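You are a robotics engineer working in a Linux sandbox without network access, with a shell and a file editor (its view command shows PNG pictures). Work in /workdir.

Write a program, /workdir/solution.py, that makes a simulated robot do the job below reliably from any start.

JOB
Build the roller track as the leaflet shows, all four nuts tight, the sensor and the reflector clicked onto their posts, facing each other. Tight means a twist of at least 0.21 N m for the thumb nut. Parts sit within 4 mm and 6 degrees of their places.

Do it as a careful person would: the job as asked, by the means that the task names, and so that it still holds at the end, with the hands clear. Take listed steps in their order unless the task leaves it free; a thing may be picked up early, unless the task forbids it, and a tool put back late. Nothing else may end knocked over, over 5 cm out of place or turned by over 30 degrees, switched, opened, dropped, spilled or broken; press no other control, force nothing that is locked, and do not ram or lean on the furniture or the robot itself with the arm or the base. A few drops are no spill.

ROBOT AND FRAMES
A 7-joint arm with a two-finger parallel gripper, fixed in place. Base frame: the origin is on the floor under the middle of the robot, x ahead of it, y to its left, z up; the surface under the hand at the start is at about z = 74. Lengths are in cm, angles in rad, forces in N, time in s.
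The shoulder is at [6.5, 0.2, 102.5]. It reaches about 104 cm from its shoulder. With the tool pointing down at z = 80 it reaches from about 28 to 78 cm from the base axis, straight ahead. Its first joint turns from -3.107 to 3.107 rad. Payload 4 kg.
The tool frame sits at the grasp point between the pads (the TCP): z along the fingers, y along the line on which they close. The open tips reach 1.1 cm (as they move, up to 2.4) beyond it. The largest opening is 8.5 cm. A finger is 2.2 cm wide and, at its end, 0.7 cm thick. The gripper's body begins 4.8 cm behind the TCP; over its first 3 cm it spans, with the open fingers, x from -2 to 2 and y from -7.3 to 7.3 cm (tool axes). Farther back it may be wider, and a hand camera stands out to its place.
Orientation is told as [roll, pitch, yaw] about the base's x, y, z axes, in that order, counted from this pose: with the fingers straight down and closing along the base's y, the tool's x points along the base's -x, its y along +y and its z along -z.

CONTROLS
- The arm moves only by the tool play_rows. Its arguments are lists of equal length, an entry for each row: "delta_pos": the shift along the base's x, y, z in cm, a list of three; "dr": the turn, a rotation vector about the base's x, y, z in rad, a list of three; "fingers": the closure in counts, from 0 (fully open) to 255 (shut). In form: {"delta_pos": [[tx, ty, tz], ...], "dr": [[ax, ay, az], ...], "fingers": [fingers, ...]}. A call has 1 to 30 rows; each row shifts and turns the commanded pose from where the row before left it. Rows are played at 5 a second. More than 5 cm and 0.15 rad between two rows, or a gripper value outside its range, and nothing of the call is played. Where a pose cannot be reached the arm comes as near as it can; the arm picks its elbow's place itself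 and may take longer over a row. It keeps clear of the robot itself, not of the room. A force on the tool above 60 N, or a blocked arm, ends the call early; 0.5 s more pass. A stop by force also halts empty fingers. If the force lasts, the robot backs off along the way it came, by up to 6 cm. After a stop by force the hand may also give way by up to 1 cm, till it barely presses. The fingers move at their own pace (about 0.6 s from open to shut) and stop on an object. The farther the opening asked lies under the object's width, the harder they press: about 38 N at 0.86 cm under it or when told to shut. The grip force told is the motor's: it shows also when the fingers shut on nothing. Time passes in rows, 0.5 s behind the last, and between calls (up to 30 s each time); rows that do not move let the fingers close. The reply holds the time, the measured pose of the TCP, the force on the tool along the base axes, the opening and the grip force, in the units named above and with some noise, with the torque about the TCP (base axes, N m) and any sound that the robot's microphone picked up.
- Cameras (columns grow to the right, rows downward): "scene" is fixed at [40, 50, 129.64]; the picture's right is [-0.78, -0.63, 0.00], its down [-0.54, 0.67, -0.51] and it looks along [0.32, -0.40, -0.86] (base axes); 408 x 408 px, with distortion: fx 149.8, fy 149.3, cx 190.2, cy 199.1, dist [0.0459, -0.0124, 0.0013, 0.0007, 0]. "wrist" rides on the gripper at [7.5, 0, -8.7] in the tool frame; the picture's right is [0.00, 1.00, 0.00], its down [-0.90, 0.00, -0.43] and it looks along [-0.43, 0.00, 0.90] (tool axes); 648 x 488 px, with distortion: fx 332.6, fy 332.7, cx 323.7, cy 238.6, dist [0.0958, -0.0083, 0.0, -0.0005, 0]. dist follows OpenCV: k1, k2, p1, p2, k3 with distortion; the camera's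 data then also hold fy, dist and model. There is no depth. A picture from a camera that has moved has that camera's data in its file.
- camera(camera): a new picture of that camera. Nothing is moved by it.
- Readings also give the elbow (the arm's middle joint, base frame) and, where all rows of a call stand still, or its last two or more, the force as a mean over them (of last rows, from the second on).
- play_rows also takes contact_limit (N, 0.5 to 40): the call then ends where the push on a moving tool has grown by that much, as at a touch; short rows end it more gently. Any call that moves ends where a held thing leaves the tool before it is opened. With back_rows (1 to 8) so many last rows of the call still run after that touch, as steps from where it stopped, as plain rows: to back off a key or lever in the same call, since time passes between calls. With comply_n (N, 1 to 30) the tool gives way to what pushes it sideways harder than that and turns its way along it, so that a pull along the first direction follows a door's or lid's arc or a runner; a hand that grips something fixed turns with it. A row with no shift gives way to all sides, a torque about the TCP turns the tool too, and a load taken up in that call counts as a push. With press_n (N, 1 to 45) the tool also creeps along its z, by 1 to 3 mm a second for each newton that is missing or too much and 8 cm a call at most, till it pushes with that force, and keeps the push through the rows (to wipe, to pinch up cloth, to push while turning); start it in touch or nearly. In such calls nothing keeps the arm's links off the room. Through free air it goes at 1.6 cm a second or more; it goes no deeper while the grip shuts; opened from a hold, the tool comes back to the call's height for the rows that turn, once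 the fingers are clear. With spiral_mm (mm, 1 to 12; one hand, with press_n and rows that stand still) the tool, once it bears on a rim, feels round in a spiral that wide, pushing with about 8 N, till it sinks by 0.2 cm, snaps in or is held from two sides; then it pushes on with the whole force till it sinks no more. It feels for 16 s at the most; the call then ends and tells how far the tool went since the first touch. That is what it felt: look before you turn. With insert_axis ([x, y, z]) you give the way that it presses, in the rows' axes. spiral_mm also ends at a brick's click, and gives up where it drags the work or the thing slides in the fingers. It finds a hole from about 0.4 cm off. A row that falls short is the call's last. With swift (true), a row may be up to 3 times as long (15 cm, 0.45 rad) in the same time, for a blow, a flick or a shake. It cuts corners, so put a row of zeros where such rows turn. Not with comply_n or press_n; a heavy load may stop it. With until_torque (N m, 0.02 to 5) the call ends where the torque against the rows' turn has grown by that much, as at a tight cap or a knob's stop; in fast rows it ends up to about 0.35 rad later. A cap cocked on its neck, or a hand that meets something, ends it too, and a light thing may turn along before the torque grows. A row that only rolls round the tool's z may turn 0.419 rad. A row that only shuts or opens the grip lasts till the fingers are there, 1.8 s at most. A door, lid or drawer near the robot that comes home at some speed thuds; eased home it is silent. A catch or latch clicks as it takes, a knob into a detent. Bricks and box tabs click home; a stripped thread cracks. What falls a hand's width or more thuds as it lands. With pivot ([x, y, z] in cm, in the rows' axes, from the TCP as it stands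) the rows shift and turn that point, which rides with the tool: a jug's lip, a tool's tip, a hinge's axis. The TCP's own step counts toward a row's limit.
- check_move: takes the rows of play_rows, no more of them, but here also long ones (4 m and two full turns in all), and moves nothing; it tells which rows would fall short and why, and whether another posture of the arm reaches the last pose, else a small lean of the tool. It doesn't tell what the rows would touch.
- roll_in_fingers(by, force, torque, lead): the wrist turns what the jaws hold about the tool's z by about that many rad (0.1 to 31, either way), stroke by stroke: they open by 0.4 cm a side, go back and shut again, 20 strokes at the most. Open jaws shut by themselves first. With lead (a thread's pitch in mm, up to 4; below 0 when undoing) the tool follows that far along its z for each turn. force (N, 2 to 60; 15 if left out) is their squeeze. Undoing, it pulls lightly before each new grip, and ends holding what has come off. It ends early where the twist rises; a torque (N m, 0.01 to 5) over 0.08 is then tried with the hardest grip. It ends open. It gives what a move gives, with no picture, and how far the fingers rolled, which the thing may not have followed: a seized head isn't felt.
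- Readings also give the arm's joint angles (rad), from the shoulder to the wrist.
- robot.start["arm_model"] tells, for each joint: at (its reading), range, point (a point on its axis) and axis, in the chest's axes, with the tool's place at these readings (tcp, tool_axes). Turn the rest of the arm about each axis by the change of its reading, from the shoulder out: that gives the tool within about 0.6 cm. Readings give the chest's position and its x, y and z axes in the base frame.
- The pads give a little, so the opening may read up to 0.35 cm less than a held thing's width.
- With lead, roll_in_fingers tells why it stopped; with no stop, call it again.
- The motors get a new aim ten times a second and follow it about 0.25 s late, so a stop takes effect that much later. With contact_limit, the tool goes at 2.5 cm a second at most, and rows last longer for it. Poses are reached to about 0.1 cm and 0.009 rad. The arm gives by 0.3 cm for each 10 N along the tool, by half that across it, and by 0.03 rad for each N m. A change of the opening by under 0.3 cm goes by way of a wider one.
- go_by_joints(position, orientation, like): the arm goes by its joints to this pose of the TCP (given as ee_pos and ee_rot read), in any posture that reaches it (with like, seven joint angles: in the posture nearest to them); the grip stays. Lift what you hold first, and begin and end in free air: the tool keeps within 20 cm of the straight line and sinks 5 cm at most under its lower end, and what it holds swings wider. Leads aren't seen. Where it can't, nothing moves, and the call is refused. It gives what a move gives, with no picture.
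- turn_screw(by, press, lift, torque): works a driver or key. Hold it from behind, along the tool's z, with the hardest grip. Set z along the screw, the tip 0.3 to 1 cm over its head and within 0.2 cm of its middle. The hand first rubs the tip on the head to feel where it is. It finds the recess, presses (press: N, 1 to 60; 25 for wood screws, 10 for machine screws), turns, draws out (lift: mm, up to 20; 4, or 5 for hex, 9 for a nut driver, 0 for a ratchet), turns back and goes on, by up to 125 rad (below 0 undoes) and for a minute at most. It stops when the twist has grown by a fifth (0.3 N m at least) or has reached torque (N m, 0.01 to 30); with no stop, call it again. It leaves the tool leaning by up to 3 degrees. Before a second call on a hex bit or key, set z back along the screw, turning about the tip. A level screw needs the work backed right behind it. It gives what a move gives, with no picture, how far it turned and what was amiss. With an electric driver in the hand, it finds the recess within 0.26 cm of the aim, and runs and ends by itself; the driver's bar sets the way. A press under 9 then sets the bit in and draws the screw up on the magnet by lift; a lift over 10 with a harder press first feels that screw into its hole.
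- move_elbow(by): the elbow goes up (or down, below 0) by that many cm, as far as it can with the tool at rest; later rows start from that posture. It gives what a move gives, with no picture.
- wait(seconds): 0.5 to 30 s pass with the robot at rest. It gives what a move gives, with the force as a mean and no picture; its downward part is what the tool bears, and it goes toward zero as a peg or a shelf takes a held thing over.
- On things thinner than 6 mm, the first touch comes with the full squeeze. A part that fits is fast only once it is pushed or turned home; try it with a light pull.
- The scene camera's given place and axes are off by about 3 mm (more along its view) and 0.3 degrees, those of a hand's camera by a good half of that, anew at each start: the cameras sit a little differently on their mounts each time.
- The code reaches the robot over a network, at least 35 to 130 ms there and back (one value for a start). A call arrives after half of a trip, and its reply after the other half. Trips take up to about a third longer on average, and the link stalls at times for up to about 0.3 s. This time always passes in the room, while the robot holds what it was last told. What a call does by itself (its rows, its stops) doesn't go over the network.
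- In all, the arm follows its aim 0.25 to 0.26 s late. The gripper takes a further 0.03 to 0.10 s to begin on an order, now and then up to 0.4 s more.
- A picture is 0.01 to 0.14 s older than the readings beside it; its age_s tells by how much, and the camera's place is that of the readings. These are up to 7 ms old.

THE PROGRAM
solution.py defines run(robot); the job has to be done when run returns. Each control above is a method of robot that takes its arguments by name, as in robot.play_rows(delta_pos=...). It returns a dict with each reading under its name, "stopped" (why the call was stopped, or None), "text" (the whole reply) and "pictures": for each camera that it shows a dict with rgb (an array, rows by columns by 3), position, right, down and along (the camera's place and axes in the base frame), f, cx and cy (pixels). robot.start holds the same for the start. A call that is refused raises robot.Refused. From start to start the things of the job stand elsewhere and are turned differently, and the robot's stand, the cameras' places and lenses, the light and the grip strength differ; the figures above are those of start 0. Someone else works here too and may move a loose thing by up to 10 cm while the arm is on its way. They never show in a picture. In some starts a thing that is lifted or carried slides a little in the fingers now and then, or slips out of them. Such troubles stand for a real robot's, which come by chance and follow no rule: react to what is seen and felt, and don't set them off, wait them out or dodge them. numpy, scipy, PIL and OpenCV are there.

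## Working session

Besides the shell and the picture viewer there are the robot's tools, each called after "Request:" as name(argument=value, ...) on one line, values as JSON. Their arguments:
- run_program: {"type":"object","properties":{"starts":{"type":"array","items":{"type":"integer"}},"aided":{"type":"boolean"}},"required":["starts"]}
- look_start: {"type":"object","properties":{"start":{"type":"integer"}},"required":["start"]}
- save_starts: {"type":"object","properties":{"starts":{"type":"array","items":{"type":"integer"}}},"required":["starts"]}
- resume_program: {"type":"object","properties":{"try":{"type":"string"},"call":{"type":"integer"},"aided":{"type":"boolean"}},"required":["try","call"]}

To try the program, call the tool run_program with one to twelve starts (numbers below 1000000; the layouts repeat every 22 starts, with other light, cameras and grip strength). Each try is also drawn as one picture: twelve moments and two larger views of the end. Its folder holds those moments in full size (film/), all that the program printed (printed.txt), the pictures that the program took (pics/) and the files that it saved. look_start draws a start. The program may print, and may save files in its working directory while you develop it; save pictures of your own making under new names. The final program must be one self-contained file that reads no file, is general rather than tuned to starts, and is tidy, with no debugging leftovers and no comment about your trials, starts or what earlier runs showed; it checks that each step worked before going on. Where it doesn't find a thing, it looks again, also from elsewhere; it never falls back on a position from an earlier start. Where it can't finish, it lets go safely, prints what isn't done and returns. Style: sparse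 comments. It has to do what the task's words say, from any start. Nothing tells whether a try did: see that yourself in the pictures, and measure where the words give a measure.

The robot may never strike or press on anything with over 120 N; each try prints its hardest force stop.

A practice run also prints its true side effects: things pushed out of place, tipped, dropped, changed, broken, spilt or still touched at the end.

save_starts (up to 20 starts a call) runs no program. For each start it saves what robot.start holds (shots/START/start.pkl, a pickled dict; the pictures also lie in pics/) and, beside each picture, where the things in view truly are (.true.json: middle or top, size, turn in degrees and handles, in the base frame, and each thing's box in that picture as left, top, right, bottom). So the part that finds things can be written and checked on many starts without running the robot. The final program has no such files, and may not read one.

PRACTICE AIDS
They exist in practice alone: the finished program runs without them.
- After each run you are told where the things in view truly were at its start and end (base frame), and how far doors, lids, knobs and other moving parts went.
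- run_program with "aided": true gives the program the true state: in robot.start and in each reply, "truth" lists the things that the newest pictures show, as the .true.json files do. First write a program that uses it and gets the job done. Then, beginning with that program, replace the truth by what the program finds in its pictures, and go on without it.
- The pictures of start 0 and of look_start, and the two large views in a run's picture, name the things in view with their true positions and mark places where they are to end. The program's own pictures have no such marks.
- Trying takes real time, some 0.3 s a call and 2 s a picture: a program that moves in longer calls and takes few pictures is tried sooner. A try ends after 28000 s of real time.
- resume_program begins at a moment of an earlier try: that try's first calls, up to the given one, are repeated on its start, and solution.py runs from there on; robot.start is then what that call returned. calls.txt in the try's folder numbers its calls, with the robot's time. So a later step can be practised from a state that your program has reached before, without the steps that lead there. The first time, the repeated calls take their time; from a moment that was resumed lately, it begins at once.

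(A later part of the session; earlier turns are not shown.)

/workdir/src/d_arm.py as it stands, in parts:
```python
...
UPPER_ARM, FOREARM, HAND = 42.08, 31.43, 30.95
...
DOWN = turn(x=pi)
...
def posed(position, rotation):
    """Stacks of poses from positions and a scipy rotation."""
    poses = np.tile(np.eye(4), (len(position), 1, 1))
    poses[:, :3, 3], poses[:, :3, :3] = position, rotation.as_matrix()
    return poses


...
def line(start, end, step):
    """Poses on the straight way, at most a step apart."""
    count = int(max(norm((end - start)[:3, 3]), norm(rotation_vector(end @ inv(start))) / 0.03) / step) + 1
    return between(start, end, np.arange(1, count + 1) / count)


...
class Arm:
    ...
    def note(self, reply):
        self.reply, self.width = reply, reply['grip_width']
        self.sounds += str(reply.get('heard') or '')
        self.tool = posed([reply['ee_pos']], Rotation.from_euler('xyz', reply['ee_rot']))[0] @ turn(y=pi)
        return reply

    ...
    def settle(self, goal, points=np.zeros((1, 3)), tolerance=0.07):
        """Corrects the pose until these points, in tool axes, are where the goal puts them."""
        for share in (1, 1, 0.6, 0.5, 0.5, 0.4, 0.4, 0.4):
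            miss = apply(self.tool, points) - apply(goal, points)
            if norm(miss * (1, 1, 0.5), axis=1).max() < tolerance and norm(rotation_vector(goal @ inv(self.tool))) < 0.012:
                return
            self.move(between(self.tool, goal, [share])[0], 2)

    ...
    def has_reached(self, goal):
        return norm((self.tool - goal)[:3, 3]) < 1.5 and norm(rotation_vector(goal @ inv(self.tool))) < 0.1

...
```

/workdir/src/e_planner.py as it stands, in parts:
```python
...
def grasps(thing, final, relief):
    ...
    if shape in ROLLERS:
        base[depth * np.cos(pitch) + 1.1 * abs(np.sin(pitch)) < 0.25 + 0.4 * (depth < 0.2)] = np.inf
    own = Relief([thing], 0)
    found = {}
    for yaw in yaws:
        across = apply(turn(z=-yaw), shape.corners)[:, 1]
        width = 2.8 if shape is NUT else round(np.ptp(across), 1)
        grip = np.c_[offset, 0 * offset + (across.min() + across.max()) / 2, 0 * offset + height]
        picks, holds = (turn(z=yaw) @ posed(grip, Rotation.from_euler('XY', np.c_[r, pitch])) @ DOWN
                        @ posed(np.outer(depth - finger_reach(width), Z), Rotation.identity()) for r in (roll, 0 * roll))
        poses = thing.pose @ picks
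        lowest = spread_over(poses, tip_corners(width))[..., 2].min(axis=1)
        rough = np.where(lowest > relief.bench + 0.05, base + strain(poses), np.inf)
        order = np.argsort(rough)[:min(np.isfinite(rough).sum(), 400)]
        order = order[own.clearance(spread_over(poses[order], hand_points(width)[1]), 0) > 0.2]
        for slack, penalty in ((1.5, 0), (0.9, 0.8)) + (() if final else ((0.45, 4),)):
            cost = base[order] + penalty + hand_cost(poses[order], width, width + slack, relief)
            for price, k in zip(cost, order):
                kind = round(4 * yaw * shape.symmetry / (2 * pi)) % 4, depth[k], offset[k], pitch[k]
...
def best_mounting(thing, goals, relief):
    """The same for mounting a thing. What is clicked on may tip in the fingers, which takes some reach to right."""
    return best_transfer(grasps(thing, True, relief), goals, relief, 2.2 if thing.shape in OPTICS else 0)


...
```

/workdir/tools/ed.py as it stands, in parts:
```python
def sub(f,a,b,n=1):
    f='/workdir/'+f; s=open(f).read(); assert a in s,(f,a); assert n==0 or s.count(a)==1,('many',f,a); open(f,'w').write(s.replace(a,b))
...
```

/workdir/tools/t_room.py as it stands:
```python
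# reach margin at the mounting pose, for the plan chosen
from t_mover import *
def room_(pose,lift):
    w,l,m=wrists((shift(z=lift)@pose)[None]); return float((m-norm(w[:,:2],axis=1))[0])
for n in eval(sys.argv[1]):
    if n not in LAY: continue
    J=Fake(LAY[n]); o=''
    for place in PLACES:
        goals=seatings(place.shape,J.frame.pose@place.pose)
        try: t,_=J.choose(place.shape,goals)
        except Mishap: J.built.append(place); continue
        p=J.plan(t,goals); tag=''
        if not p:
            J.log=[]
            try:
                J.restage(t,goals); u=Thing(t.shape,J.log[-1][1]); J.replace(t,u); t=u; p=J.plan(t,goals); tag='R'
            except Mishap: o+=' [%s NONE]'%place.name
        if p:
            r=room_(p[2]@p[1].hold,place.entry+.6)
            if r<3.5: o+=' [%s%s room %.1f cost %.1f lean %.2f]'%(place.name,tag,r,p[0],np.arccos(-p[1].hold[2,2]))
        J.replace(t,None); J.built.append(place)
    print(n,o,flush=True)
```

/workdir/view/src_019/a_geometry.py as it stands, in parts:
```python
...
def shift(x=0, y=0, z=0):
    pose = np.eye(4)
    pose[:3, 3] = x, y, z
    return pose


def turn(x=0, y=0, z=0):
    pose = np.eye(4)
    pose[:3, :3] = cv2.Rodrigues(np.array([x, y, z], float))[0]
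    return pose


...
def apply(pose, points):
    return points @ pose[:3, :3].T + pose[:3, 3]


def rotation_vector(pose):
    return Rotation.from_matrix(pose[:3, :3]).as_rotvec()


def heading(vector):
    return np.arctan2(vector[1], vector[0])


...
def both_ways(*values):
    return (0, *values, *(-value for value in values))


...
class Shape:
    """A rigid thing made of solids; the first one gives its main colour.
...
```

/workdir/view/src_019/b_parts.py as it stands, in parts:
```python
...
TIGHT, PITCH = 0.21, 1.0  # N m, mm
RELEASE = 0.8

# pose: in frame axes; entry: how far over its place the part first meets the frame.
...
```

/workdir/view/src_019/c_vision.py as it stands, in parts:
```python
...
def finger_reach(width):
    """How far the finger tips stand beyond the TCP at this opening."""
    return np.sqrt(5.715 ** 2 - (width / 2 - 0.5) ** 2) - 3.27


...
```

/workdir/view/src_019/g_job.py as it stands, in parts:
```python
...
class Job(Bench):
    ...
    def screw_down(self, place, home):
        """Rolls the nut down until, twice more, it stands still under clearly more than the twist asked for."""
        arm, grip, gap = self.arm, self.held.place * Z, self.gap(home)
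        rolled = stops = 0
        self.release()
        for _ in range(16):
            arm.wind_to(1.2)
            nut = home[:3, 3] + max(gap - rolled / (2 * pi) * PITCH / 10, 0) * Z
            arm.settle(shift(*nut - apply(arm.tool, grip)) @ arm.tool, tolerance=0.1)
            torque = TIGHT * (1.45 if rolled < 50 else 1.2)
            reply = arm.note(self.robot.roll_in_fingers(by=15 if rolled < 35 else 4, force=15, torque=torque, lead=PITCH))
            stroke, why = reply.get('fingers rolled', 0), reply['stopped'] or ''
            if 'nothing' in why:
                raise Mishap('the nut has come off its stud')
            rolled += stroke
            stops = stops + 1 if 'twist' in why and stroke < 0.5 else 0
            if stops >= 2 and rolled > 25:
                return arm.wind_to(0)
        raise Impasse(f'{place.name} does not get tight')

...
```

```bash
cd /workdir && sed -i 's/relief, 2.2 if thing.shape in OPTICS else 0)/relief, 2.5 if thing.shape in OPTICS else 0)/' src/e_planner.py && awk 'length>120{print FILENAME":"FNR": "$0}' src/*.py; cat tools/mk.py; grep -l "slipped out" runs/*/log.txt; for f in $(grep -l "slipped out" runs/*/log.txt); do echo == $f; grep -B4 -A1 "!!.*slipped out" $f | cut -c1-220; done
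```

```text
src/b_parts.py:24:     return Shape('frame', solids, 0, guesses=[turn(z=yaw) @ shift(x) for yaw in (0, pi) for x in both_ways(2.5, 5, 7.5)])
src/c_vision.py:208:         _, patches, sizes, _ = cv2.connectedComponentsWithStats(cv2.morphologyEx(np.uint8(bare > 0.6), cv2.MORPH_OPEN, np.ones((3, 3))))
src/d_arm.py:41:     elbow = np.arccos(np.clip(((wrist ** 2).sum(axis=1) - UPPER_ARM ** 2 - FOREARM ** 2) / (2 * UPPER_ARM * FOREARM), -1, 1))
src/d_arm.py:53:     within = (least < radius) & (radius < most) & (angles[:, 4:] < (1.5, 1.95, 2.75)).all(axis=1) & (angles[:, 5] > 0.25)
src/d_arm.py:146:             if norm(miss * (1, 1, 0.5), axis=1).max() < tolerance and norm(rotation_vector(goal @ inv(self.tool))) < 0.012:
src/e_planner.py:50:             self.widened[margin] = cv2.dilate(self.widened[0], cv2.getStructuringElement(cv2.MORPH_ELLIPSE, (size, size)))
src/e_planner.py:111:                         @ posed(np.outer(depth - finger_reach(width), Z), Rotation.identity()) for r in (roll, 0 * roll))
src/g_job.py:69:             reply = arm.note(self.robot.roll_in_fingers(by=15 if rolled < 35 else 4, force=15, torque=torque, lead=PITCH))
import sys,glob
s=''.join(open(f).read() for f in sorted(glob.glob('/workdir/src/*.py')))
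if 'clean' not in sys.argv: s+=open('/workdir/tools/tail.py').read()
for a in sys.argv[1:]:
    if a.endswith('.py'): s+=open(a).read()
compile(s,'solution.py','exec'); open('/workdir/solution.py','w').write(s); print(len(s.splitlines()),'lines')
runs/015_start21/log.txt
runs/017_start0/log.txt
runs/017_start10/log.txt
runs/019_start20/log.txt
== runs/015_start21/log.txt
 1466.4    .380 play_rows [0.0, 0.0, 0.0, 1]  [43.45, 62.22, 78.37] F [-0.4, 0.3, 0.5] Mz -0.02 w 3.0 j3/7 -0.473 2.456  
 1467.8    .381 play_rows [0.0, 0.0, 3.0, 3]  [43.45, 62.23, 81.38] F [0.4, -0.9, 0.1] Mz -0.01 w 3.0 j3/7 -0.473 2.471  
 1467.8 > pick cost 1.7 opening 4.5 hold [0.03, -0.0, 2.27] [72.59, 78.45, -0.02, -0.03, 2.57]
 1471.5    .382 play_rows [14.37, -22.31, 6.3, 30]  [49.77, 52.48, 87.79] F [1.5, 0.0, -0.6] Mz 0.0 w 0.0 j3/7 -0.408 1.808 stopped in row 16: the held thing left the tool; the commanded pose is now the measured one {'he
 1471.5 !! travel the light sensor slipped out of the fingers
 1473.1    .383 play_rows [0.0, 0.0, 4.0, 5]  [49.63, 52.65, 91.83] F [-0.4, 0.1, -0.2] Mz -0.05 w 0.0 j3/7 -0.41 1.831  
== runs/017_start0/log.txt
  136.2    .37 play_rows [-0.08, 0.04, -2.97, 10] {'contact_limit': 4.0} [70.22, -12.38, 76.3] F [-0.9, -0.1, 0.7] Mz 0.02 w 4.06 j3/7 0.223 -1.265  
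  137.0    .38 play_rows [-0.06, -0.03, 0.39, 1]  [70.2, -12.37, 76.68] F [-0.5, 0.1, -0.4] Mz 0.0 w 4.06 j3/7 0.225 -1.269  
  138.2    .39 play_rows [0.0, 0.0, 0.0, 1]  [70.2, -12.4, 76.71] F [0.4, 0.1, 0.2] Mz -0.04 w 2.51 j3/7 0.225 -1.269  
  139.4    .40 play_rows [0.0, 0.0, 3.0, 3]  [70.15, -12.31, 79.72] F [-0.5, -0.1, -0.1] Mz 0.02 w 0.41 j3/7 0.23 -1.274  
  139.4 !! pick the steel roller slipped out of the fingers
  140.4    .41 play_rows [0.0, 0.0, 4.0, 5]  [70.26, -12.39, 80.33] F [0.0, -0.1, 1.1] Mz -0.03 w 0.01 j3/7 0.232 -1.274 stopped in row 3: the held thing left the tool; the commanded pose is now the measured one 
== runs/017_start10/log.txt
  406.3    .193 play_rows [0.0, 0.0, 0.0, 1]  [45.84, -34.63, 77.56] F [-0.8, 0.3, -0.1] Mz 0.01 w 2.4 j3/7 -0.258 -0.248  
  407.4    .194 play_rows [0.0, 0.0, 3.0, 3]  [45.81, -34.58, 80.62] F [-0.2, -0.4, -1.0] Mz 0.0 w 2.4 j3/7 -0.272 -0.232  
  407.4 > pick cost 1.8 opening 3.9 hold [-3.46, -0.0, 2.26] [52.94, 77.5, -0.0, -0.06, -0.0]
  409.3    .195 play_rows [-18.99, -5.47, 7.64, 24]  [43.57, -35.85, 88.01] F [-0.7, -2.5, -0.3] Mz -0.01 w 0.0 j3/7 -0.374 0.0 stopped in row 7: the held thing left the tool; the commanded pose is now the measured one 
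  409.3 !! travel the guide rail slipped out of the fingers
  410.9    .196 play_rows [0.0, 0.0, 4.0, 5]  [43.69, -35.65, 92.08] F [-0.8, 0.4, 0.0] Mz 0.02 w 0.0 j3/7 -0.386 0.021  
== runs/019_start20/log.txt
  415.5    .181 play_rows [0.0, 0.0, 0.0, 1]  [55.31, 42.97, 77.51] F [0.1, -0.2, -0.1] Mz 0.04 w 2.43 j3/7 0.0 -0.726  
  416.7    .182 play_rows [0.0, 0.0, 3.0, 3]  [55.28, 42.88, 80.58] F [0.1, 0.4, -0.4] Mz 0.0 w 2.43 j3/7 0.0 -0.724  
  416.7 > pick cost 1.2 opening 3.9 hold [-2.54, 0.0, 2.41] [65.4, 77.5, -0.0, 0.0, -0.72]
  418.9    .183 play_rows [7.28, -28.94, 7.63, 25]  [57.45, 38.82, 87.85] F [1.7, -1.9, -0.1] Mz -0.01 w 0.0 j3/7 -0.04 -0.466 stopped in row 7: the held thing left the tool; the commanded pose is now the measured one 
  418.9 !! travel the guide rail slipped out of the fingers
  420.5    .184 play_rows [0.0, 0.0, 4.0, 5]  [57.26, 38.96, 91.83] F [-0.1, -0.6, 0.6] Mz 0.04 w 0.0 j3/7 -0.042 -0.464  
```

```bash
cd /workdir/tools && python - <<'EOF'
from ed import *
sub('src/b_parts.py','''    return Shape('frame', solids, 0, guesses=[turn(z=yaw) @ shift(x) for yaw in (0, pi) for x in both_ways(2.5, 5, 7.5)])
''','''    guesses = [turn(z=yaw) @ shift(x) for yaw in (0, pi) for x in both_ways(2.5, 5, 7.5)]
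    return Shape('frame', solids, 0, guesses=guesses)
''')
sub('src/b_parts.py','''RELEASE = 0.8
''','''RELEASE = 0.8  # how far the fingers open to let go
''')
sub('src/c_vision.py','''        _, patches, sizes, _ = cv2.connectedComponentsWithStats(cv2.morphologyEx(np.uint8(bare > 0.6), cv2.MORPH_OPEN, np.ones((3, 3))))
''','''        mask = cv2.morphologyEx(np.uint8(bare > 0.6), cv2.MORPH_OPEN, np.ones((3, 3)))
        _, patches, sizes, _ = cv2.connectedComponentsWithStats(mask)
''')
sub('src/d_arm.py','''    elbow = np.arccos(np.clip(((wrist ** 2).sum(axis=1) - UPPER_ARM ** 2 - FOREARM ** 2) / (2 * UPPER_ARM * FOREARM), -1, 1))
''','''    cosine = ((wrist ** 2).sum(axis=1) - UPPER_ARM ** 2 - FOREARM ** 2) / (2 * UPPER_ARM * FOREARM)
    elbow = np.arccos(np.clip(cosine, -1, 1))
''')
sub('src/d_arm.py','''    within = (least < radius) & (radius < most) & (angles[:, 4:] < (1.5, 1.95, 2.75)).all(axis=1) & (angles[:, 5] > 0.25)
''','''    within = (least < radius) & (radius < most)
    within &= (angles[:, 4:] < (1.5, 1.95, 2.75)).all(axis=1) & (angles[:, 5] > 0.25)
''')
sub('src/d_arm.py','''            miss = apply(self.tool, points) - apply(goal, points)
            if norm(miss * (1, 1, 0.5), axis=1).max() < tolerance and norm(rotation_vector(goal @ inv(self.tool))) < 0.012:
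''','''            miss = (apply(self.tool, points) - apply(goal, points)) * (1, 1, 0.5)
            if norm(miss, axis=1).max() < tolerance and angle_between(self.tool, goal) < 0.012:
''')
sub('src/d_arm.py','''norm(rotation_vector(goal @ inv(self.tool))) < 0.1''','''angle_between(self.tool, goal) < 0.1''')
sub('src/d_arm.py','''norm(rotation_vector(end @ inv(start))) / 0.03''','''angle_between(start, end) / 0.03''')
sub('src/a_geometry.py','''def heading(vector):''','''def angle_between(start, end):
    return norm(rotation_vector(end @ inv(start)))


def heading(vector):''')
sub('src/e_planner.py','''            self.widened[margin] = cv2.dilate(self.widened[0], cv2.getStructuringElement(cv2.MORPH_ELLIPSE, (size, size)))
''','''            disc = cv2.getStructuringElement(cv2.MORPH_ELLIPSE, (size, size))
            self.widened[margin] = cv2.dilate(self.widened[0], disc)
''')
sub('src/e_planner.py','''        picks, holds = (turn(z=yaw) @ posed(grip, Rotation.from_euler('XY', np.c_[r, pitch])) @ DOWN
                        @ posed(np.outer(depth - finger_reach(width), Z), Rotation.identity()) for r in (roll, 0 * roll))
''','''        inward = DOWN @ posed(np.outer(depth - finger_reach(width), Z), Rotation.identity())
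        picks, holds = (turn(z=yaw) @ posed(grip, Rotation.from_euler('XY', np.c_[angle, pitch])) @ inward
                        for angle in (roll, 0 * roll))
''')
sub('src/g_job.py','''            torque = TIGHT * (1.45 if rolled < 50 else 1.2)
            reply = arm.note(self.robot.roll_in_fingers(by=15 if rolled < 35 else 4, force=15, torque=torque, lead=PITCH))
''','''            angle, torque = 15 if rolled < 35 else 4, TIGHT * (1.45 if rolled < 50 else 1.2)
            reply = arm.note(self.robot.roll_in_fingers(by=angle, force=15, torque=torque, lead=PITCH))
''')
EOF
cd /workdir && awk 'length>120{print FILENAME":"FNR": "$0}' src/*.py; python tools/mk.py clean && python -m pyflakes solution.py 2>&1 | head; python tools/mk.py; cd tools;  OMP_NUM_THREADS=1 python t_room.py "[5,21]"; cp -r ../src ../view/src_020
```

```text
1409 lines
python3.13: No module named pyflakes
1486 lines
5  [rail 1 room -0.5 cost 3.6 lean 0.10] [nut 1 room 2.4 cost 0.4 lean 0.10] [nut 2 room 2.3 cost 0.2 lean 0.06]
21  [nut 1 room 1.4 cost 0.3 lean 0.06] [sensorR room 2.8 cost 0.3 lean 0.06]
```

Request:
run_program(starts=[87,79,71,69,70,73,66,67,68,72,74,76], aided=true)

```text
start 87: the program ran to its end; ended at 1643 s after 474 calls; force stops 0; side effects: none; picture: runs/020_start87/film.png
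truly, at the start (base frame, cm): track frame middle [60.4, 22.1, 78.4], turned -90.0 degrees; steel roller middle [50.8, -12.3, 76.4], turned -95.0 degrees; steel roller middle [56.3, -12.8, 76.4], turned -95.0 degrees; steel roller middle [67.2, -13.9, 76.4], turned -95.0 degrees; steel roller middle [72.7, -14.4, 76.4], turned -95.0 degrees; brake roller middle [61.7, -13.3, 76.4], turned -95.0 degrees; steel roller middle [83.7, -15.2, 75.2], turned 64.0 degrees; guide rail middle [53.5, 42.0, 75.1], turned -1.0 degrees; guide rail middle [62.6, 46.9, 75.1], turned -178.0 degrees; end stop middle [37.2, 18.4, 76.7], turned -8.0 degrees; thumb nut middle [43.5, 56.5, 74.9], turned -66.0 degrees; thumb nut middle [58.9, 60.0, 74.9], turned -67.0 degrees; thumb nut middle [36.6, 58.0, 74.9], turned -9.0 degrees; thumb nut middle [68.0, 60.4, 74.9], turned -110.0 degrees; light sensor middle [43.1, 62.0, 76.1], turned 116.0 degrees; reflector middle [45.0, 48.2, 76.1], turned 97.0 degrees
truly, at the end (base frame, cm): track frame middle [60.4, 22.1, 78.4], turned -90.0 degrees; steel roller middle [60.7, 36.1, 78.8], turned 0.0 degrees; steel roller middle [60.3, 31.1, 78.8], turned 0.0 degrees; steel roller middle [60.4, 26.1, 78.8], turned 0.0 degrees; steel roller middle [60.5, 21.0, 78.8], turned 0.0 degrees; brake roller middle [60.2, 16.0, 78.8], turned -1.0 degrees; steel roller middle [60.4, 11.0, 78.8], turned 0.0 degrees; guide rail middle [51.3, 23.6, 80.5], turned 90.0 degrees; guide rail middle [69.6, 23.4, 80.5], turned -90.0 degrees; end stop middle [60.4, 7.8, 79.7], turned -90.0 degrees; thumb nut middle [69.5, 13.5, 82.5], turned -143.0 degrees; thumb nut middle [51.4, 33.6, 82.5], turned -109.0 degrees; thumb nut middle [69.6, 33.5, 82.5], turned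 -73.0 degrees; thumb nut middle [51.3, 13.6, 82.5], turned 173.0 degrees; light sensor middle [73.2, 21.4, 82.9], turned -90.0 degrees; reflector middle [48.0, 21.6, 82.9], turned -90.0 degrees
rail 2: the guide rail is not where it was
The roller track is built.

start 79: the program ran to its end; ended at 1327 s after 527 calls; force stops 0; side effects: none; picture: runs/020_start79/film.png
truly, at the start (base frame, cm): track frame middle [69.7, 1.8, 78.4], turned -92.0 degrees; steel roller middle [49.8, -31.2, 76.4], turned -99.0 degrees; steel roller middle [55.2, -32.0, 76.4], turned -99.0 degrees; steel roller middle [66.1, -33.7, 76.4], turned -99.0 degrees; steel roller middle [71.5, -34.6, 76.4], turned -99.0 degrees; brake roller middle [60.7, -32.9, 76.4], turned -99.0 degrees; steel roller middle [84.7, -39.1, 75.2], turned 101.0 degrees; guide rail middle [63.5, 22.0, 75.1], turned -1.0 degrees; guide rail middle [73.7, 26.8, 75.1], turned -178.0 degrees; end stop middle [51.0, -6.7, 76.7], turned -172.0 degrees; thumb nut middle [54.4, 43.4, 74.9], turned 37.0 degrees; thumb nut middle [49.9, 8.0, 74.9], turned 130.0 degrees; thumb nut middle [63.4, 41.9, 74.9], turned -163.0 degrees; light sensor middle [55.2, 35.5, 76.1], turned 49.0 degrees; reflector middle [48.2, 30.7, 76.1], turned -119.0 degrees
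truly, at the end (base frame, cm): track frame middle [67.9, -2.0, 78.4], turned -100.0 degrees; steel roller middle [70.2, 11.7, 78.8], turned -10.0 degrees; steel roller middle [69.3, 6.8, 78.8], turned -10.0 degrees; steel roller middle [68.4, 1.9, 78.8], turned -10.0 degrees; steel roller middle [67.5, -3.0, 78.8], turned -10.0 degrees; brake roller middle [66.7, -7.9, 78.8], turned -10.0 degrees; steel roller middle [65.8, -12.9, 78.8], turned 170.0 degrees; guide rail middle [64.2, 26.8, 75.1], turned -160.0 degrees; guide rail middle [74.0, -2.0, 81.1], turned -83.0 degrees; end stop middle [65.3, -16.1, 79.7], turned -100.0 degrees; thumb nut middle [54.4, 43.4, 74.9], turned 37.0 degrees; thumb nut middle [49.9, 8.0, 74.9], turned 130.0 degrees; thumb nut middle [63.4, 41.9, 74.9], turned -163.0 degrees; light sensor middle [55.2, 35.5, 76.1], turned 49.0 degrees; reflector middle [48.2, 30.7, 76.1], turned -119.0 degrees; roller track leaflet middle [99.8, -1.4, 87.3], turned -104.0 degrees
rail 1: it is not seen in its place
rail 1: the frame is not where it was
rail 1: it does not go into its place
rail 1: the frame is not where it was
rail 1: the frame is not where it was
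rail 1: the frame is not where it was
rail 1: it does not go into its place
rail 1: the frame is not where it was
gave up on rail 1
Not done: rail 1, rail 2, nut 1, nut 2, nut 3, nut 4, reflector, sensor

start 71: the program ran to its end; ended at 1643 s after 432 calls; force stops 0; side effects: none; picture: runs/020_start71/film.png
truly, at the start (base frame, cm): track frame middle [67.8, 1.9, 78.4], turned -91.0 degrees; steel roller middle [45.3, -15.1, 75.2], turned 92.0 degrees; steel roller middle [56.9, -25.5, 76.4], turned -93.0 degrees; steel roller middle [67.9, -26.1, 76.4], turned -93.0 degrees; steel roller middle [72.8, -36.1, 76.0], turned 87.0 degrees; brake roller middle [62.4, -25.8, 76.4], turned -93.0 degrees; steel roller middle [78.9, -26.7, 76.4], turned -93.0 degrees; guide rail middle [56.0, 23.2, 75.1], turned 5.0 degrees; guide rail middle [59.8, 28.4, 75.1], turned 0.0 degrees; end stop middle [45.3, 5.3, 76.7], turned 24.0 degrees; thumb nut middle [49.7, 43.4, 74.9], turned -144.0 degrees; thumb nut middle [47.1, 37.5, 74.9], turned 139.0 degrees; thumb nut middle [64.5, 34.9, 74.9], turned -65.0 degrees; thumb nut middle [78.6, 29.6, 74.9], turned 85.0 degrees; light sensor middle [75.9, 23.2, 76.1], turned -127.0 degrees; reflector middle [50.0, 52.8, 76.1], turned 131.0 degrees
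truly, at the end (base frame, cm): track frame middle [67.7, 1.9, 78.4], turned -91.0 degrees; steel roller middle [68.1, 15.9, 78.8], turned 179.0 degrees; steel roller middle [67.9, 10.9, 78.8], turned -1.0 degrees; steel roller middle [67.9, 5.9, 78.8], turned -1.0 degrees; steel roller middle [67.8, 0.9, 78.8], turned 179.0 degrees; brake roller middle [67.7, -4.1, 78.8], turned -1.0 degrees; steel roller middle [67.6, -9.1, 78.8], turned -1.0 degrees; guide rail middle [58.8, 3.7, 80.5], turned -91.0 degrees; guide rail middle [76.9, 3.0, 80.5], turned -92.0 degrees; end stop middle [67.2, -12.4, 79.7], turned 89.0 degrees; thumb nut middle [77.1, 13.1, 82.5], turned 153.0 degrees; thumb nut middle [58.9, 13.5, 82.5], turned 79.0 degrees; thumb nut middle [76.6, -6.9, 82.5], turned -139.0 degrees; thumb nut middle [58.4, -6.5, 82.5], turned 15.0 degrees; light sensor middle [80.5, 1.0, 82.9], turned -91.0 degrees; reflector middle [55.3, 1.6, 82.9], turned -91.0 degrees
nut 4: the thumb nut slipped out of the fingers
The roller track is built.

start 69: the program ran to its end; ended at 1684 s after 470 calls; force stops 0; side effects: none; picture: runs/020_start69/film.png
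truly, at the start (base frame, cm): track frame middle [64.0, 5.7, 78.4], turned 85.0 degrees; steel roller middle [51.8, -24.5, 76.4], turned -96.0 degrees; steel roller middle [57.3, -25.1, 76.4], turned -96.0 degrees; steel roller middle [68.2, -26.3, 76.4], turned -96.0 degrees; steel roller middle [73.7, -26.9, 76.4], turned -96.0 degrees; brake roller middle [62.7, -25.7, 76.4], turned -96.0 degrees; steel roller middle [85.8, -30.1, 75.2], turned 52.0 degrees; guide rail middle [59.3, 27.0, 75.1], turned -1.0 degrees; guide rail middle [66.1, 37.4, 75.1], turned 6.0 degrees; end stop middle [44.3, 5.3, 76.7], turned -5.0 degrees; thumb nut middle [74.7, 50.0, 74.9], turned -146.0 degrees; thumb nut middle [47.5, 32.0, 74.9], turned -80.0 degrees; thumb nut middle [42.5, 35.9, 74.9], turned -18.0 degrees; thumb nut middle [58.1, 55.7, 74.9], turned 13.0 degrees; light sensor middle [46.5, 45.4, 76.1], turned 92.0 degrees; reflector middle [61.0, 46.6, 76.1], turned -33.0 degrees
truly, at the end (base frame, cm): track frame middle [63.9, 5.7, 78.4], turned 85.0 degrees; steel roller middle [62.8, -8.2, 78.8], turned -5.0 degrees; steel roller middle [63.4, -3.2, 78.8], turned -5.0 degrees; steel roller middle [63.7, 1.7, 78.8], turned -5.0 degrees; steel roller middle [64.2, 6.7, 78.8], turned -5.0 degrees; brake roller middle [64.4, 11.8, 78.8], turned -5.0 degrees; steel roller middle [64.9, 16.8, 78.8], turned -5.0 degrees; guide rail middle [72.9, 3.6, 80.5], turned 85.0 degrees; guide rail middle [54.7, 5.2, 80.5], turned -95.0 degrees; end stop middle [65.0, 20.0, 79.7], turned -95.0 degrees; thumb nut middle [73.7, 13.5, 82.5], turned 154.0 degrees; thumb nut middle [55.6, 15.0, 82.5], turned -153.0 degrees; thumb nut middle [53.9, -4.9, 82.5], turned -123.0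 degrees; thumb nut middle [72.1, -6.4, 82.5], turned -73.0 degrees; light sensor middle [51.3, 7.3, 82.9], turned 86.0 degrees; reflector middle [76.3, 5.3, 82.9], turned 85.0 degrees
The roller track is built.

start 70: the program ran to its end; ended at 1783 s after 453 calls; force stops 0; side effects: none; picture: runs/020_start70/film.png
truly, at the start (base frame, cm): track frame middle [66.4, -1.0, 78.4], turned 93.0 degrees; steel roller middle [42.4, -32.4, 75.2], turned 91.0 degrees; steel roller middle [51.5, -32.3, 76.4], turned -91.0 degrees; steel roller middle [62.5, -32.6, 76.4], turned -91.0 degrees; steel roller middle [68.0, -32.7, 76.4], turned -91.0 degrees; brake roller middle [57.0, -32.5, 76.4], turned -91.0 degrees; steel roller middle [82.1, -32.5, 75.2], turned -77.0 degrees; guide rail middle [57.5, 25.2, 75.1], turned -5.0 degrees; guide rail middle [58.1, 47.5, 75.1], turned 81.0 degrees; end stop middle [47.7, -9.9, 76.7], turned -3.0 degrees; thumb nut middle [48.0, 16.6, 74.9], turned -150.0 degrees; thumb nut middle [79.1, 26.2, 74.9], turned 174.0 degrees; thumb nut middle [69.7, 30.6, 74.9], turned 0.0 degrees; thumb nut middle [67.3, 36.2, 74.9], turned -148.0 degrees; light sensor middle [68.1, 50.2, 76.1], turned 41.0 degrees; reflector middle [41.4, 46.2, 76.1], turned 162.0 degrees
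truly, at the end (base frame, cm): track frame middle [66.4, -1.0, 78.4], turned 93.0 degrees; steel roller middle [67.0, -9.9, 78.8], turned -177.0 degrees; steel roller middle [67.3, -14.9, 78.8], turned 3.0 degrees; steel roller middle [66.7, -4.9, 78.8], turned 3.0 degrees; steel roller middle [66.5, 0.1, 78.8], turned 3.0 degrees; brake roller middle [66.0, 5.1, 78.8], turned 3.0 degrees; steel roller middle [65.7, 10.1, 78.8], turned 3.0 degrees; guide rail middle [57.5, -3.0, 80.5], turned -87.0 degrees; guide rail middle [75.7, -1.8, 80.5], turned -87.0 degrees; end stop middle [65.7, 13.4, 79.7], turned 93.0 degrees; thumb nut middle [57.9, -12.8, 82.5], turned 154.0 degrees; thumb nut middle [75.1, 8.1, 82.5], turned 131.0 degrees; thumb nut middle [56.9, 7.1, 82.5], turned -62.0 degrees; thumb nut middle [76.1, -11.9, 82.5], turned 135.0 degrees; light sensor middle [53.6, -1.0, 82.9], turned 93.0 degrees; reflector middle [78.8, 0.3, 82.9], turned 92.0 degrees
The roller track is built.

start 73: the program ran to its end; ended at 1758 s after 521 calls; force stops 0; side effects: none; picture: runs/020_start73/film.png
truly, at the start (base frame, cm): track frame middle [53.7, 11.8, 78.4], turned -96.0 degrees; steel roller middle [39.4, -17.3, 76.4], turned -87.0 degrees; steel roller middle [45.0, -21.4, 76.4], turned -88.0 degrees; steel roller middle [56.0, -20.9, 76.4], turned -88.0 degrees; steel roller middle [61.7, -27.1, 76.3], turned -90.0 degrees; brake roller middle [50.5, -21.1, 76.4], turned -88.0 degrees; steel roller middle [74.6, -24.0, 75.2], turned -135.0 degrees; guide rail middle [51.9, 33.1, 75.1], turned 0.0 degrees; guide rail middle [62.0, 43.2, 75.1], turned 2.0 degrees; end stop middle [33.8, 12.2, 76.7], turned 12.0 degrees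; thumb nut middle [43.4, 41.5, 74.9], turned -58.0 degrees; thumb nut middle [44.7, 62.6, 74.9], turned -58.0 degrees; thumb nut middle [33.5, 32.5, 74.9], turned -91.0 degrees; light sensor middle [46.1, 68.4, 76.1], turned -179.0 degrees; reflector middle [41.9, 55.2, 76.1], turned 146.0 degrees
truly, at the end (base frame, cm): track frame middle [53.6, 11.8, 78.4], turned -96.0 degrees; steel roller middle [53.6, 10.7, 78.8], turned -6.0 degrees; steel roller middle [55.0, 25.6, 78.8], turned -6.0 degrees; steel roller middle [54.6, 20.6, 78.8], turned -6.0 degrees; steel roller middle [54.0, 15.7, 78.8], turned -6.0 degrees; brake roller middle [52.9, 5.8, 78.8], turned -6.0 degrees; steel roller middle [52.6, 0.7, 78.8], turned 174.0 degrees; guide rail middle [44.7, 14.2, 80.5], turned 84.0 degrees; guide rail middle [62.7, 12.2, 80.5], turned 84.0 degrees; end stop middle [52.4, -2.6, 79.7], turned -96.0 degrees; thumb nut middle [45.7, 24.0, 82.5], turned -53.0 degrees; thumb nut middle [63.8, 22.2, 82.5], turned -105.0 degrees; thumb nut middle [43.7, 4.1, 82.5], turned -116.0 degrees; thumb nut middle [61.8, 2.3, 82.5], turned -175.0 degrees; light sensor middle [66.3, 9.9, 82.9], turned -96.0 degrees; reflector middle [41.3, 12.4, 82.9], turned -96.0 degrees
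end stop: the end stop slipped out of the fingers
rail 1: the guide rail is not where it was
nut 3: the thumb nut slipped out of the fingers
The roller track is built.

start 66: the program ran to its end; ended at 1612 s after 432 calls; force stops 0; side effects: none; picture: runs/020_start66/film.png
truly, at the start (base frame, cm): track frame middle [51.1, 6.2, 78.4], turned -87.0 degrees; steel roller middle [30.8, -4.7, 75.2], turned -78.0 degrees; steel roller middle [40.9, -24.6, 76.4], turned -97.0 degrees; steel roller middle [51.9, -25.9, 76.4], turned -97.0 degrees; steel roller middle [62.0, -34.2, 76.3], turned 85.0 degrees; brake roller middle [46.4, -25.2, 76.4], turned -97.0 degrees; steel roller middle [70.2, -12.4, 75.2], turned -91.0 degrees; guide rail middle [49.5, 29.4, 75.1], turned 0.0 degrees; guide rail middle [59.2, 39.0, 75.1], turned -5.0 degrees; end stop middle [32.3, 17.2, 76.7], turned 6.0 degrees; thumb nut middle [45.1, 54.0, 74.9], turned -35.0 degrees; thumb nut middle [64.9, 45.4, 74.9], turned -116.0 degrees; thumb nut middle [73.9, 31.2, 74.9], turned 51.0 degrees; light sensor middle [34.3, 38.0, 76.1], turned -78.0 degrees; reflector middle [37.5, 47.5, 76.1], turned 155.0 degrees
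truly, at the end (base frame, cm): track frame middle [51.1, 6.3, 78.4], turned -87.0 degrees; steel roller middle [51.7, -4.8, 78.8], turned 3.0 degrees; steel roller middle [50.6, 15.2, 78.8], turned 3.0 degrees; steel roller middle [51.0, 10.2, 78.8], turned 3.0 degrees; steel roller middle [51.0, 5.2, 78.8], turned -177.0 degrees; brake roller middle [51.4, 0.1, 78.8], turned 3.0 degrees; steel roller middle [50.5, 20.1, 78.8], turned 3.0 degrees; guide rail middle [59.9, 8.3, 80.5], turned 93.0 degrees; guide rail middle [41.9, 7.1, 80.5], turned 93.0 degrees; end stop middle [51.9, -8.1, 79.7], turned -87.0 degrees; thumb nut middle [59.5, 18.1, 82.5], turned 99.0 degrees; thumb nut middle [60.6, -1.8, 82.5], turned -130.0 degrees; thumb nut middle [41.4, 17.2, 82.5], turned -162.0 degrees; thumb nut middle [42.4, -2.8, 82.5], turned -25.0 degrees; light sensor middle [63.8, 6.4, 82.9], turned -87.0 degrees; reflector middle [38.7, 5.0, 82.9], turned -87.0 degrees
The roller track is built.

start 67: the program ran to its end; ended at 1612 s after 445 calls; force stops 0; side effects: none; picture: runs/020_start67/film.png
truly, at the start (base frame, cm): track frame middle [55.5, 17.1, 78.4], turned -91.0 degrees; steel roller middle [34.5, -11.1, 75.2], turned -81.0 degrees; steel roller middle [44.7, -15.2, 76.4], turned -76.0 degrees; steel roller middle [55.4, -12.5, 76.4], turned -76.0 degrees; steel roller middle [60.8, -11.2, 76.4], turned -76.0 degrees; brake roller middle [50.1, -13.9, 76.4], turned -76.0 degrees; steel roller middle [72.3, -9.7, 75.2], turned -166.0 degrees; guide rail middle [53.1, 41.1, 75.1], turned 12.0 degrees; guide rail middle [62.0, 49.8, 75.1], turned -7.0 degrees; end stop middle [37.6, 23.5, 76.7], turned 9.0 degrees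; thumb nut middle [44.3, 55.9, 74.9], turned -88.0 degrees; thumb nut middle [75.5, 39.2, 74.9], turned 108.0 degrees; thumb nut middle [73.2, 28.2, 74.9], turned 47.0 degrees; thumb nut middle [61.3, 72.6, 74.9], turned 80.0 degrees; light sensor middle [65.9, 59.2, 76.1], turned -40.0 degrees; reflector middle [43.6, 60.9, 76.1], turned 177.0 degrees
truly, at the end (base frame, cm): track frame middle [55.5, 17.1, 78.4], turned -91.0 degrees; steel roller middle [55.4, 5.9, 78.8], turned 0.0 degrees; steel roller middle [55.7, 26.0, 78.8], turned 0.0 degrees; steel roller middle [55.6, 20.9, 78.8], turned -1.0 degrees; steel roller middle [55.7, 16.0, 78.8], turned 0.0 degrees; brake roller middle [55.3, 11.0, 78.8], turned -1.0 degrees; steel roller middle [55.5, 30.9, 78.8], turned 179.0 degrees; guide rail middle [64.6, 18.5, 80.5], turned 89.0 degrees; guide rail middle [46.4, 18.5, 80.5], turned -91.0 degrees; end stop middle [55.3, 2.6, 79.7], turned -91.0 degrees; thumb nut middle [64.8, 28.4, 82.5], turned -159.0 degrees; thumb nut middle [46.6, 28.6, 82.5], turned 70.0 degrees; thumb nut middle [64.5, 8.4, 82.5], turned 7.0 degrees; thumb nut middle [46.3, 8.6, 82.5], turned 4.0 degrees; light sensor middle [68.3, 16.3, 82.9], turned -90.0 degrees; reflector middle [43.1, 16.6, 82.9], turned -91.0 degrees
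nut 2: the thumb nut is not where it was
The roller track is built.

start 68: the program ran to its end; ended at 1609 s after 431 calls; force stops 0; side effects: none; picture: runs/020_start68/film.png
truly, at the start (base frame, cm): track frame middle [57.6, 0.9, 78.4], turned -93.0 degrees; steel roller middle [32.4, -22.6, 75.2], turned 89.0 degrees; steel roller middle [41.6, -31.1, 76.4], turned -101.0 degrees; steel roller middle [52.4, -33.2, 76.4], turned -101.0 degrees; steel roller middle [57.8, -34.3, 76.4], turned -101.0 degrees; brake roller middle [47.0, -32.2, 76.4], turned -101.0 degrees; steel roller middle [72.0, -38.6, 75.2], turned -155.0 degrees; guide rail middle [45.4, 23.2, 75.1], turned 7.0 degrees; guide rail middle [50.7, 30.0, 75.1], turned -1.0 degrees; end stop middle [34.3, 2.4, 76.7], turned 18.0 degrees; thumb nut middle [52.0, 39.6, 74.9], turned 170.0 degrees; thumb nut middle [68.0, 37.9, 74.9], turned 107.0 degrees; thumb nut middle [32.0, 34.3, 74.9], turned 120.0 degrees; thumb nut middle [34.6, 47.0, 74.9], turned 179.0 degrees; light sensor middle [35.1, 40.7, 76.1], turned 142.0 degrees; reflector middle [61.3, 54.5, 76.1], turned -86.0 degrees
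truly, at the end (base frame, cm): track frame middle [57.6, 0.9, 78.4], turned -93.0 degrees; steel roller middle [57.6, -0.2, 78.8], turned 177.0 degrees; steel roller middle [58.4, 14.8, 78.8], turned -3.0 degrees; steel roller middle [57.9, 9.8, 78.8], turned -3.0 degrees; steel roller middle [57.9, 4.7, 78.8], turned -3.0 degrees; brake roller middle [57.4, -5.2, 78.8], turned -3.0 degrees; steel roller middle [57.1, -10.1, 78.8], turned 177.0 degrees; guide rail middle [48.7, 2.6, 80.5], turned 87.0 degrees; guide rail middle [66.8, 1.8, 80.5], turned 88.0 degrees; end stop middle [56.7, -13.5, 79.7], turned 87.0 degrees; thumb nut middle [66.3, -8.1, 82.5], turned 99.0 degrees; thumb nut middle [48.1, -7.3, 82.5], turned 35.0 degrees; thumb nut middle [49.1, 12.7, 82.5], turned 29.0 degrees; thumb nut middle [67.3, 11.8, 82.5], turned 97.0 degrees; light sensor middle [70.3, -0.3, 82.9], turned -93.0 degrees; reflector middle [45.2, 0.9, 82.9], turned -93.0 degrees
The roller track is built.

start 72: the program ran to its end; ended at 1566 s after 473 calls; force stops 0; side effects: none; picture: runs/020_start72/film.png
truly, at the start (base frame, cm): track frame middle [53.7, -8.2, 78.4], turned -91.0 degrees; steel roller middle [47.3, -29.4, 75.2], turned 179.0 degrees; steel roller middle [40.2, -43.0, 76.4], turned -102.0 degrees; steel roller middle [67.6, -50.3, 75.2], turned 89.0 degrees; steel roller middle [55.0, -53.3, 76.3], turned -101.0 degrees; brake roller middle [45.6, -44.1, 76.4], turned -102.0 degrees; steel roller middle [61.7, -47.4, 76.4], turned -102.0 degrees; guide rail middle [55.3, 12.9, 75.1], turned -7.0 degrees; guide rail middle [58.0, 20.2, 75.1], turned -5.0 degrees; end stop middle [33.8, -1.6, 76.7], turned -26.0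 degrees; thumb nut middle [44.8, 36.5, 74.9], turned -100.0 degrees; thumb nut middle [37.6, 17.1, 74.9], turned 12.0 degrees; thumb nut middle [39.5, 34.2, 74.9], turned -59.0 degrees; thumb nut middle [52.8, 27.7, 74.9], turned 18.0 degrees; light sensor middle [55.9, 33.0, 76.1], turned -166.0 degrees; reflector middle [66.1, 35.3, 76.1], turned -91.0 degrees
truly, at the end (base frame, cm): track frame middle [53.7, -8.2, 78.4], turned -91.0 degrees; steel roller middle [54.0, -4.3, 78.8], turned 179.0 degrees; steel roller middle [54.0, 5.7, 78.8], turned -1.0 degrees; steel roller middle [53.7, -19.4, 78.8], turned 179.0 degrees; steel roller middle [53.8, -9.3, 78.8], turned 179.0 degrees; brake roller middle [53.7, -14.4, 78.8], turned -1.0 degrees; steel roller middle [53.9, 0.7, 78.8], turned -1.0 degrees; guide rail middle [44.6, -6.7, 80.5], turned 89.0 degrees; guide rail middle [62.8, -6.9, 80.5], turned 90.0 degrees; end stop middle [53.5, -22.6, 79.7], turned -91.0 degrees; thumb nut middle [48.0, 8.8, 75.1], turned -102.0 degrees; thumb nut middle [44.8, 3.3, 82.5], turned -38.0 degrees; thumb nut middle [63.0, 3.0, 82.5], turned -142.0 degrees; light sensor middle [55.9, 33.0, 76.1], turned -166.0 degrees; reflector middle [66.1, 35.3, 76.1], turned -91.0 degrees
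nut 4: the thumb nut slipped out of the fingers
nut 4: no thumb nut is in sight
nut 4: no thumb nut is in sight
nut 4: no thumb nut is in sight
nut 4: no thumb nut is in sight
nut 4: no thumb nut is in sight
nut 4: no thumb nut is in sight
nut 4: no thumb nut is in sight
gave up on nut 4
Not done: nut 4, reflector, sensor

start 74: the program ran to its end; ended at 1637 s after 467 calls; force stops 0; side effects: none; picture: runs/020_start74/film.png
truly, at the start (base frame, cm): track frame middle [58.5, 20.0, 78.4], turned -90.0 degrees; steel roller middle [34.5, -19.7, 75.2], turned 94.0 degrees; steel roller middle [43.8, -12.5, 76.4], turned -91.0 degrees; steel roller middle [54.8, -12.7, 76.4], turned -91.0 degrees; steel roller middle [60.3, -12.8, 76.4], turned -91.0 degrees; brake roller middle [49.3, -12.6, 76.4], turned -91.0 degrees; steel roller middle [75.3, 3.4, 75.2], turned -88.0 degrees; guide rail middle [56.8, 40.6, 75.1], turned -2.0 degrees; guide rail middle [71.4, 55.4, 75.1], turned -18.0 degrees; end stop middle [41.9, 18.4, 76.7], turned -174.0 degrees; thumb nut middle [39.6, 46.3, 74.9], turned -87.0 degrees; thumb nut middle [59.3, 69.2, 74.9], turned 88.0 degrees; thumb nut middle [44.5, 48.5, 74.9], turned -46.0 degrees; thumb nut middle [48.3, 72.0, 74.9], turned -98.0 degrees; light sensor middle [48.3, 55.9, 76.1], turned 12.0 degrees; reflector middle [39.6, 61.6, 76.1], turned 157.0 degrees
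truly, at the end (base frame, cm): track frame middle [58.5, 20.0, 78.4], turned -90.0 degrees; steel roller middle [58.4, 8.9, 78.8], turned 180.0 degrees; steel roller middle [58.7, 29.0, 78.8], turned 0.0 degrees; steel roller middle [58.5, 23.9, 78.8], turned 0.0 degrees; steel roller middle [58.6, 18.9, 78.8], turned 0.0 degrees; brake roller middle [58.6, 13.9, 78.8], turned 0.0 degrees; steel roller middle [58.7, 33.9, 78.8], turned -180.0 degrees; guide rail middle [67.5, 21.5, 80.5], turned -90.0 degrees; guide rail middle [49.3, 21.4, 80.5], turned 90.0 degrees; end stop middle [58.5, 5.7, 79.7], turned 90.0 degrees; thumb nut middle [67.6, 31.4, 82.5], turned -137.0 degrees; thumb nut middle [49.4, 11.4, 82.5], turned -17.0 degrees; thumb nut middle [67.6, 11.4, 82.5], turned -114.0 degrees; thumb nut middle [49.4, 31.4, 82.5], turned -179.0 degrees; light sensor middle [71.2, 19.4, 82.9], turned -91.0 degrees; reflector middle [46.1, 19.4, 82.9], turned -90.0 degrees
The roller track is built.

start 76: the program ran to its end; ended at 1654 s after 424 calls; force stops 0; side effects: none; picture: runs/020_start76/film.png
truly, at the start (base frame, cm): track frame middle [30.5, -49.6, 78.4], turned -132.0 degrees; steel roller middle [-5.0, -56.9, 76.4], turned -132.0 degrees; steel roller middle [-0.9, -60.5, 76.4], turned -132.0 degrees; steel roller middle [7.3, -67.9, 76.4], turned -132.0 degrees; steel roller middle [11.4, -71.5, 76.4], turned -132.0 degrees; brake roller middle [3.2, -64.2, 76.4], turned -132.0 degrees; steel roller middle [20.8, -80.6, 75.2], turned -101.0 degrees; guide rail middle [43.4, -32.5, 75.1], turned -41.0 degrees; guide rail middle [50.5, -21.0, 75.1], turned -48.0 degrees; end stop middle [15.4, -36.0, 76.7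], turned 149.0 degrees; thumb nut middle [61.8, -14.3, 74.9], turned 7.0 degrees; thumb nut middle [38.6, -5.8, 74.9], turned 109.0 degrees; thumb nut middle [54.1, 4.2, 74.9], turned -6.0 degrees; thumb nut middle [50.9, -29.3, 74.9], turned 13.0 degrees; light sensor middle [54.9, -5.2, 76.1], turned 142.0 degrees; reflector middle [68.6, -20.1, 76.1], turned -1.0 degrees
truly, at the end (base frame, cm): track frame middle [30.5, -49.6, 78.4], turned -132.0 degrees; steel roller middle [39.7, -39.1, 78.8], turned -41.0 degrees; steel roller middle [36.3, -42.8, 78.8], turned -42.0 degrees; steel roller middle [33.2, -46.7, 78.8], turned -42.0 degrees; steel roller middle [29.8, -50.3, 78.8], turned -42.0 degrees; brake roller middle [26.5, -54.1, 78.8], turned -42.0 degrees; steel roller middle [23.2, -57.9, 78.8], turned -42.0 degrees; guide rail middle [24.8, -42.5, 80.5], turned 49.0 degrees; guide rail middle [38.4, -54.6, 80.5], turned 48.0 degrees; end stop middle [21.0, -60.3, 79.7], turned -132.0 degrees; thumb nut middle [44.9, -47.1, 82.5], turned -65.0 degrees; thumb nut middle [31.3, -35.0, 82.5], turned 29.0 degrees; thumb nut middle [18.0, -50.0, 82.5], turned -117.0 degrees; thumb nut middle [31.6, -62.1, 82.5], turned -60.0 degrees; light sensor middle [39.6, -58.5, 82.9], turned -131.0 degrees; reflector middle [20.8, -41.8, 82.9], turned -132.0 degrees
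sensor: the light sensor slipped out of the fingers
The roller track is built.
```

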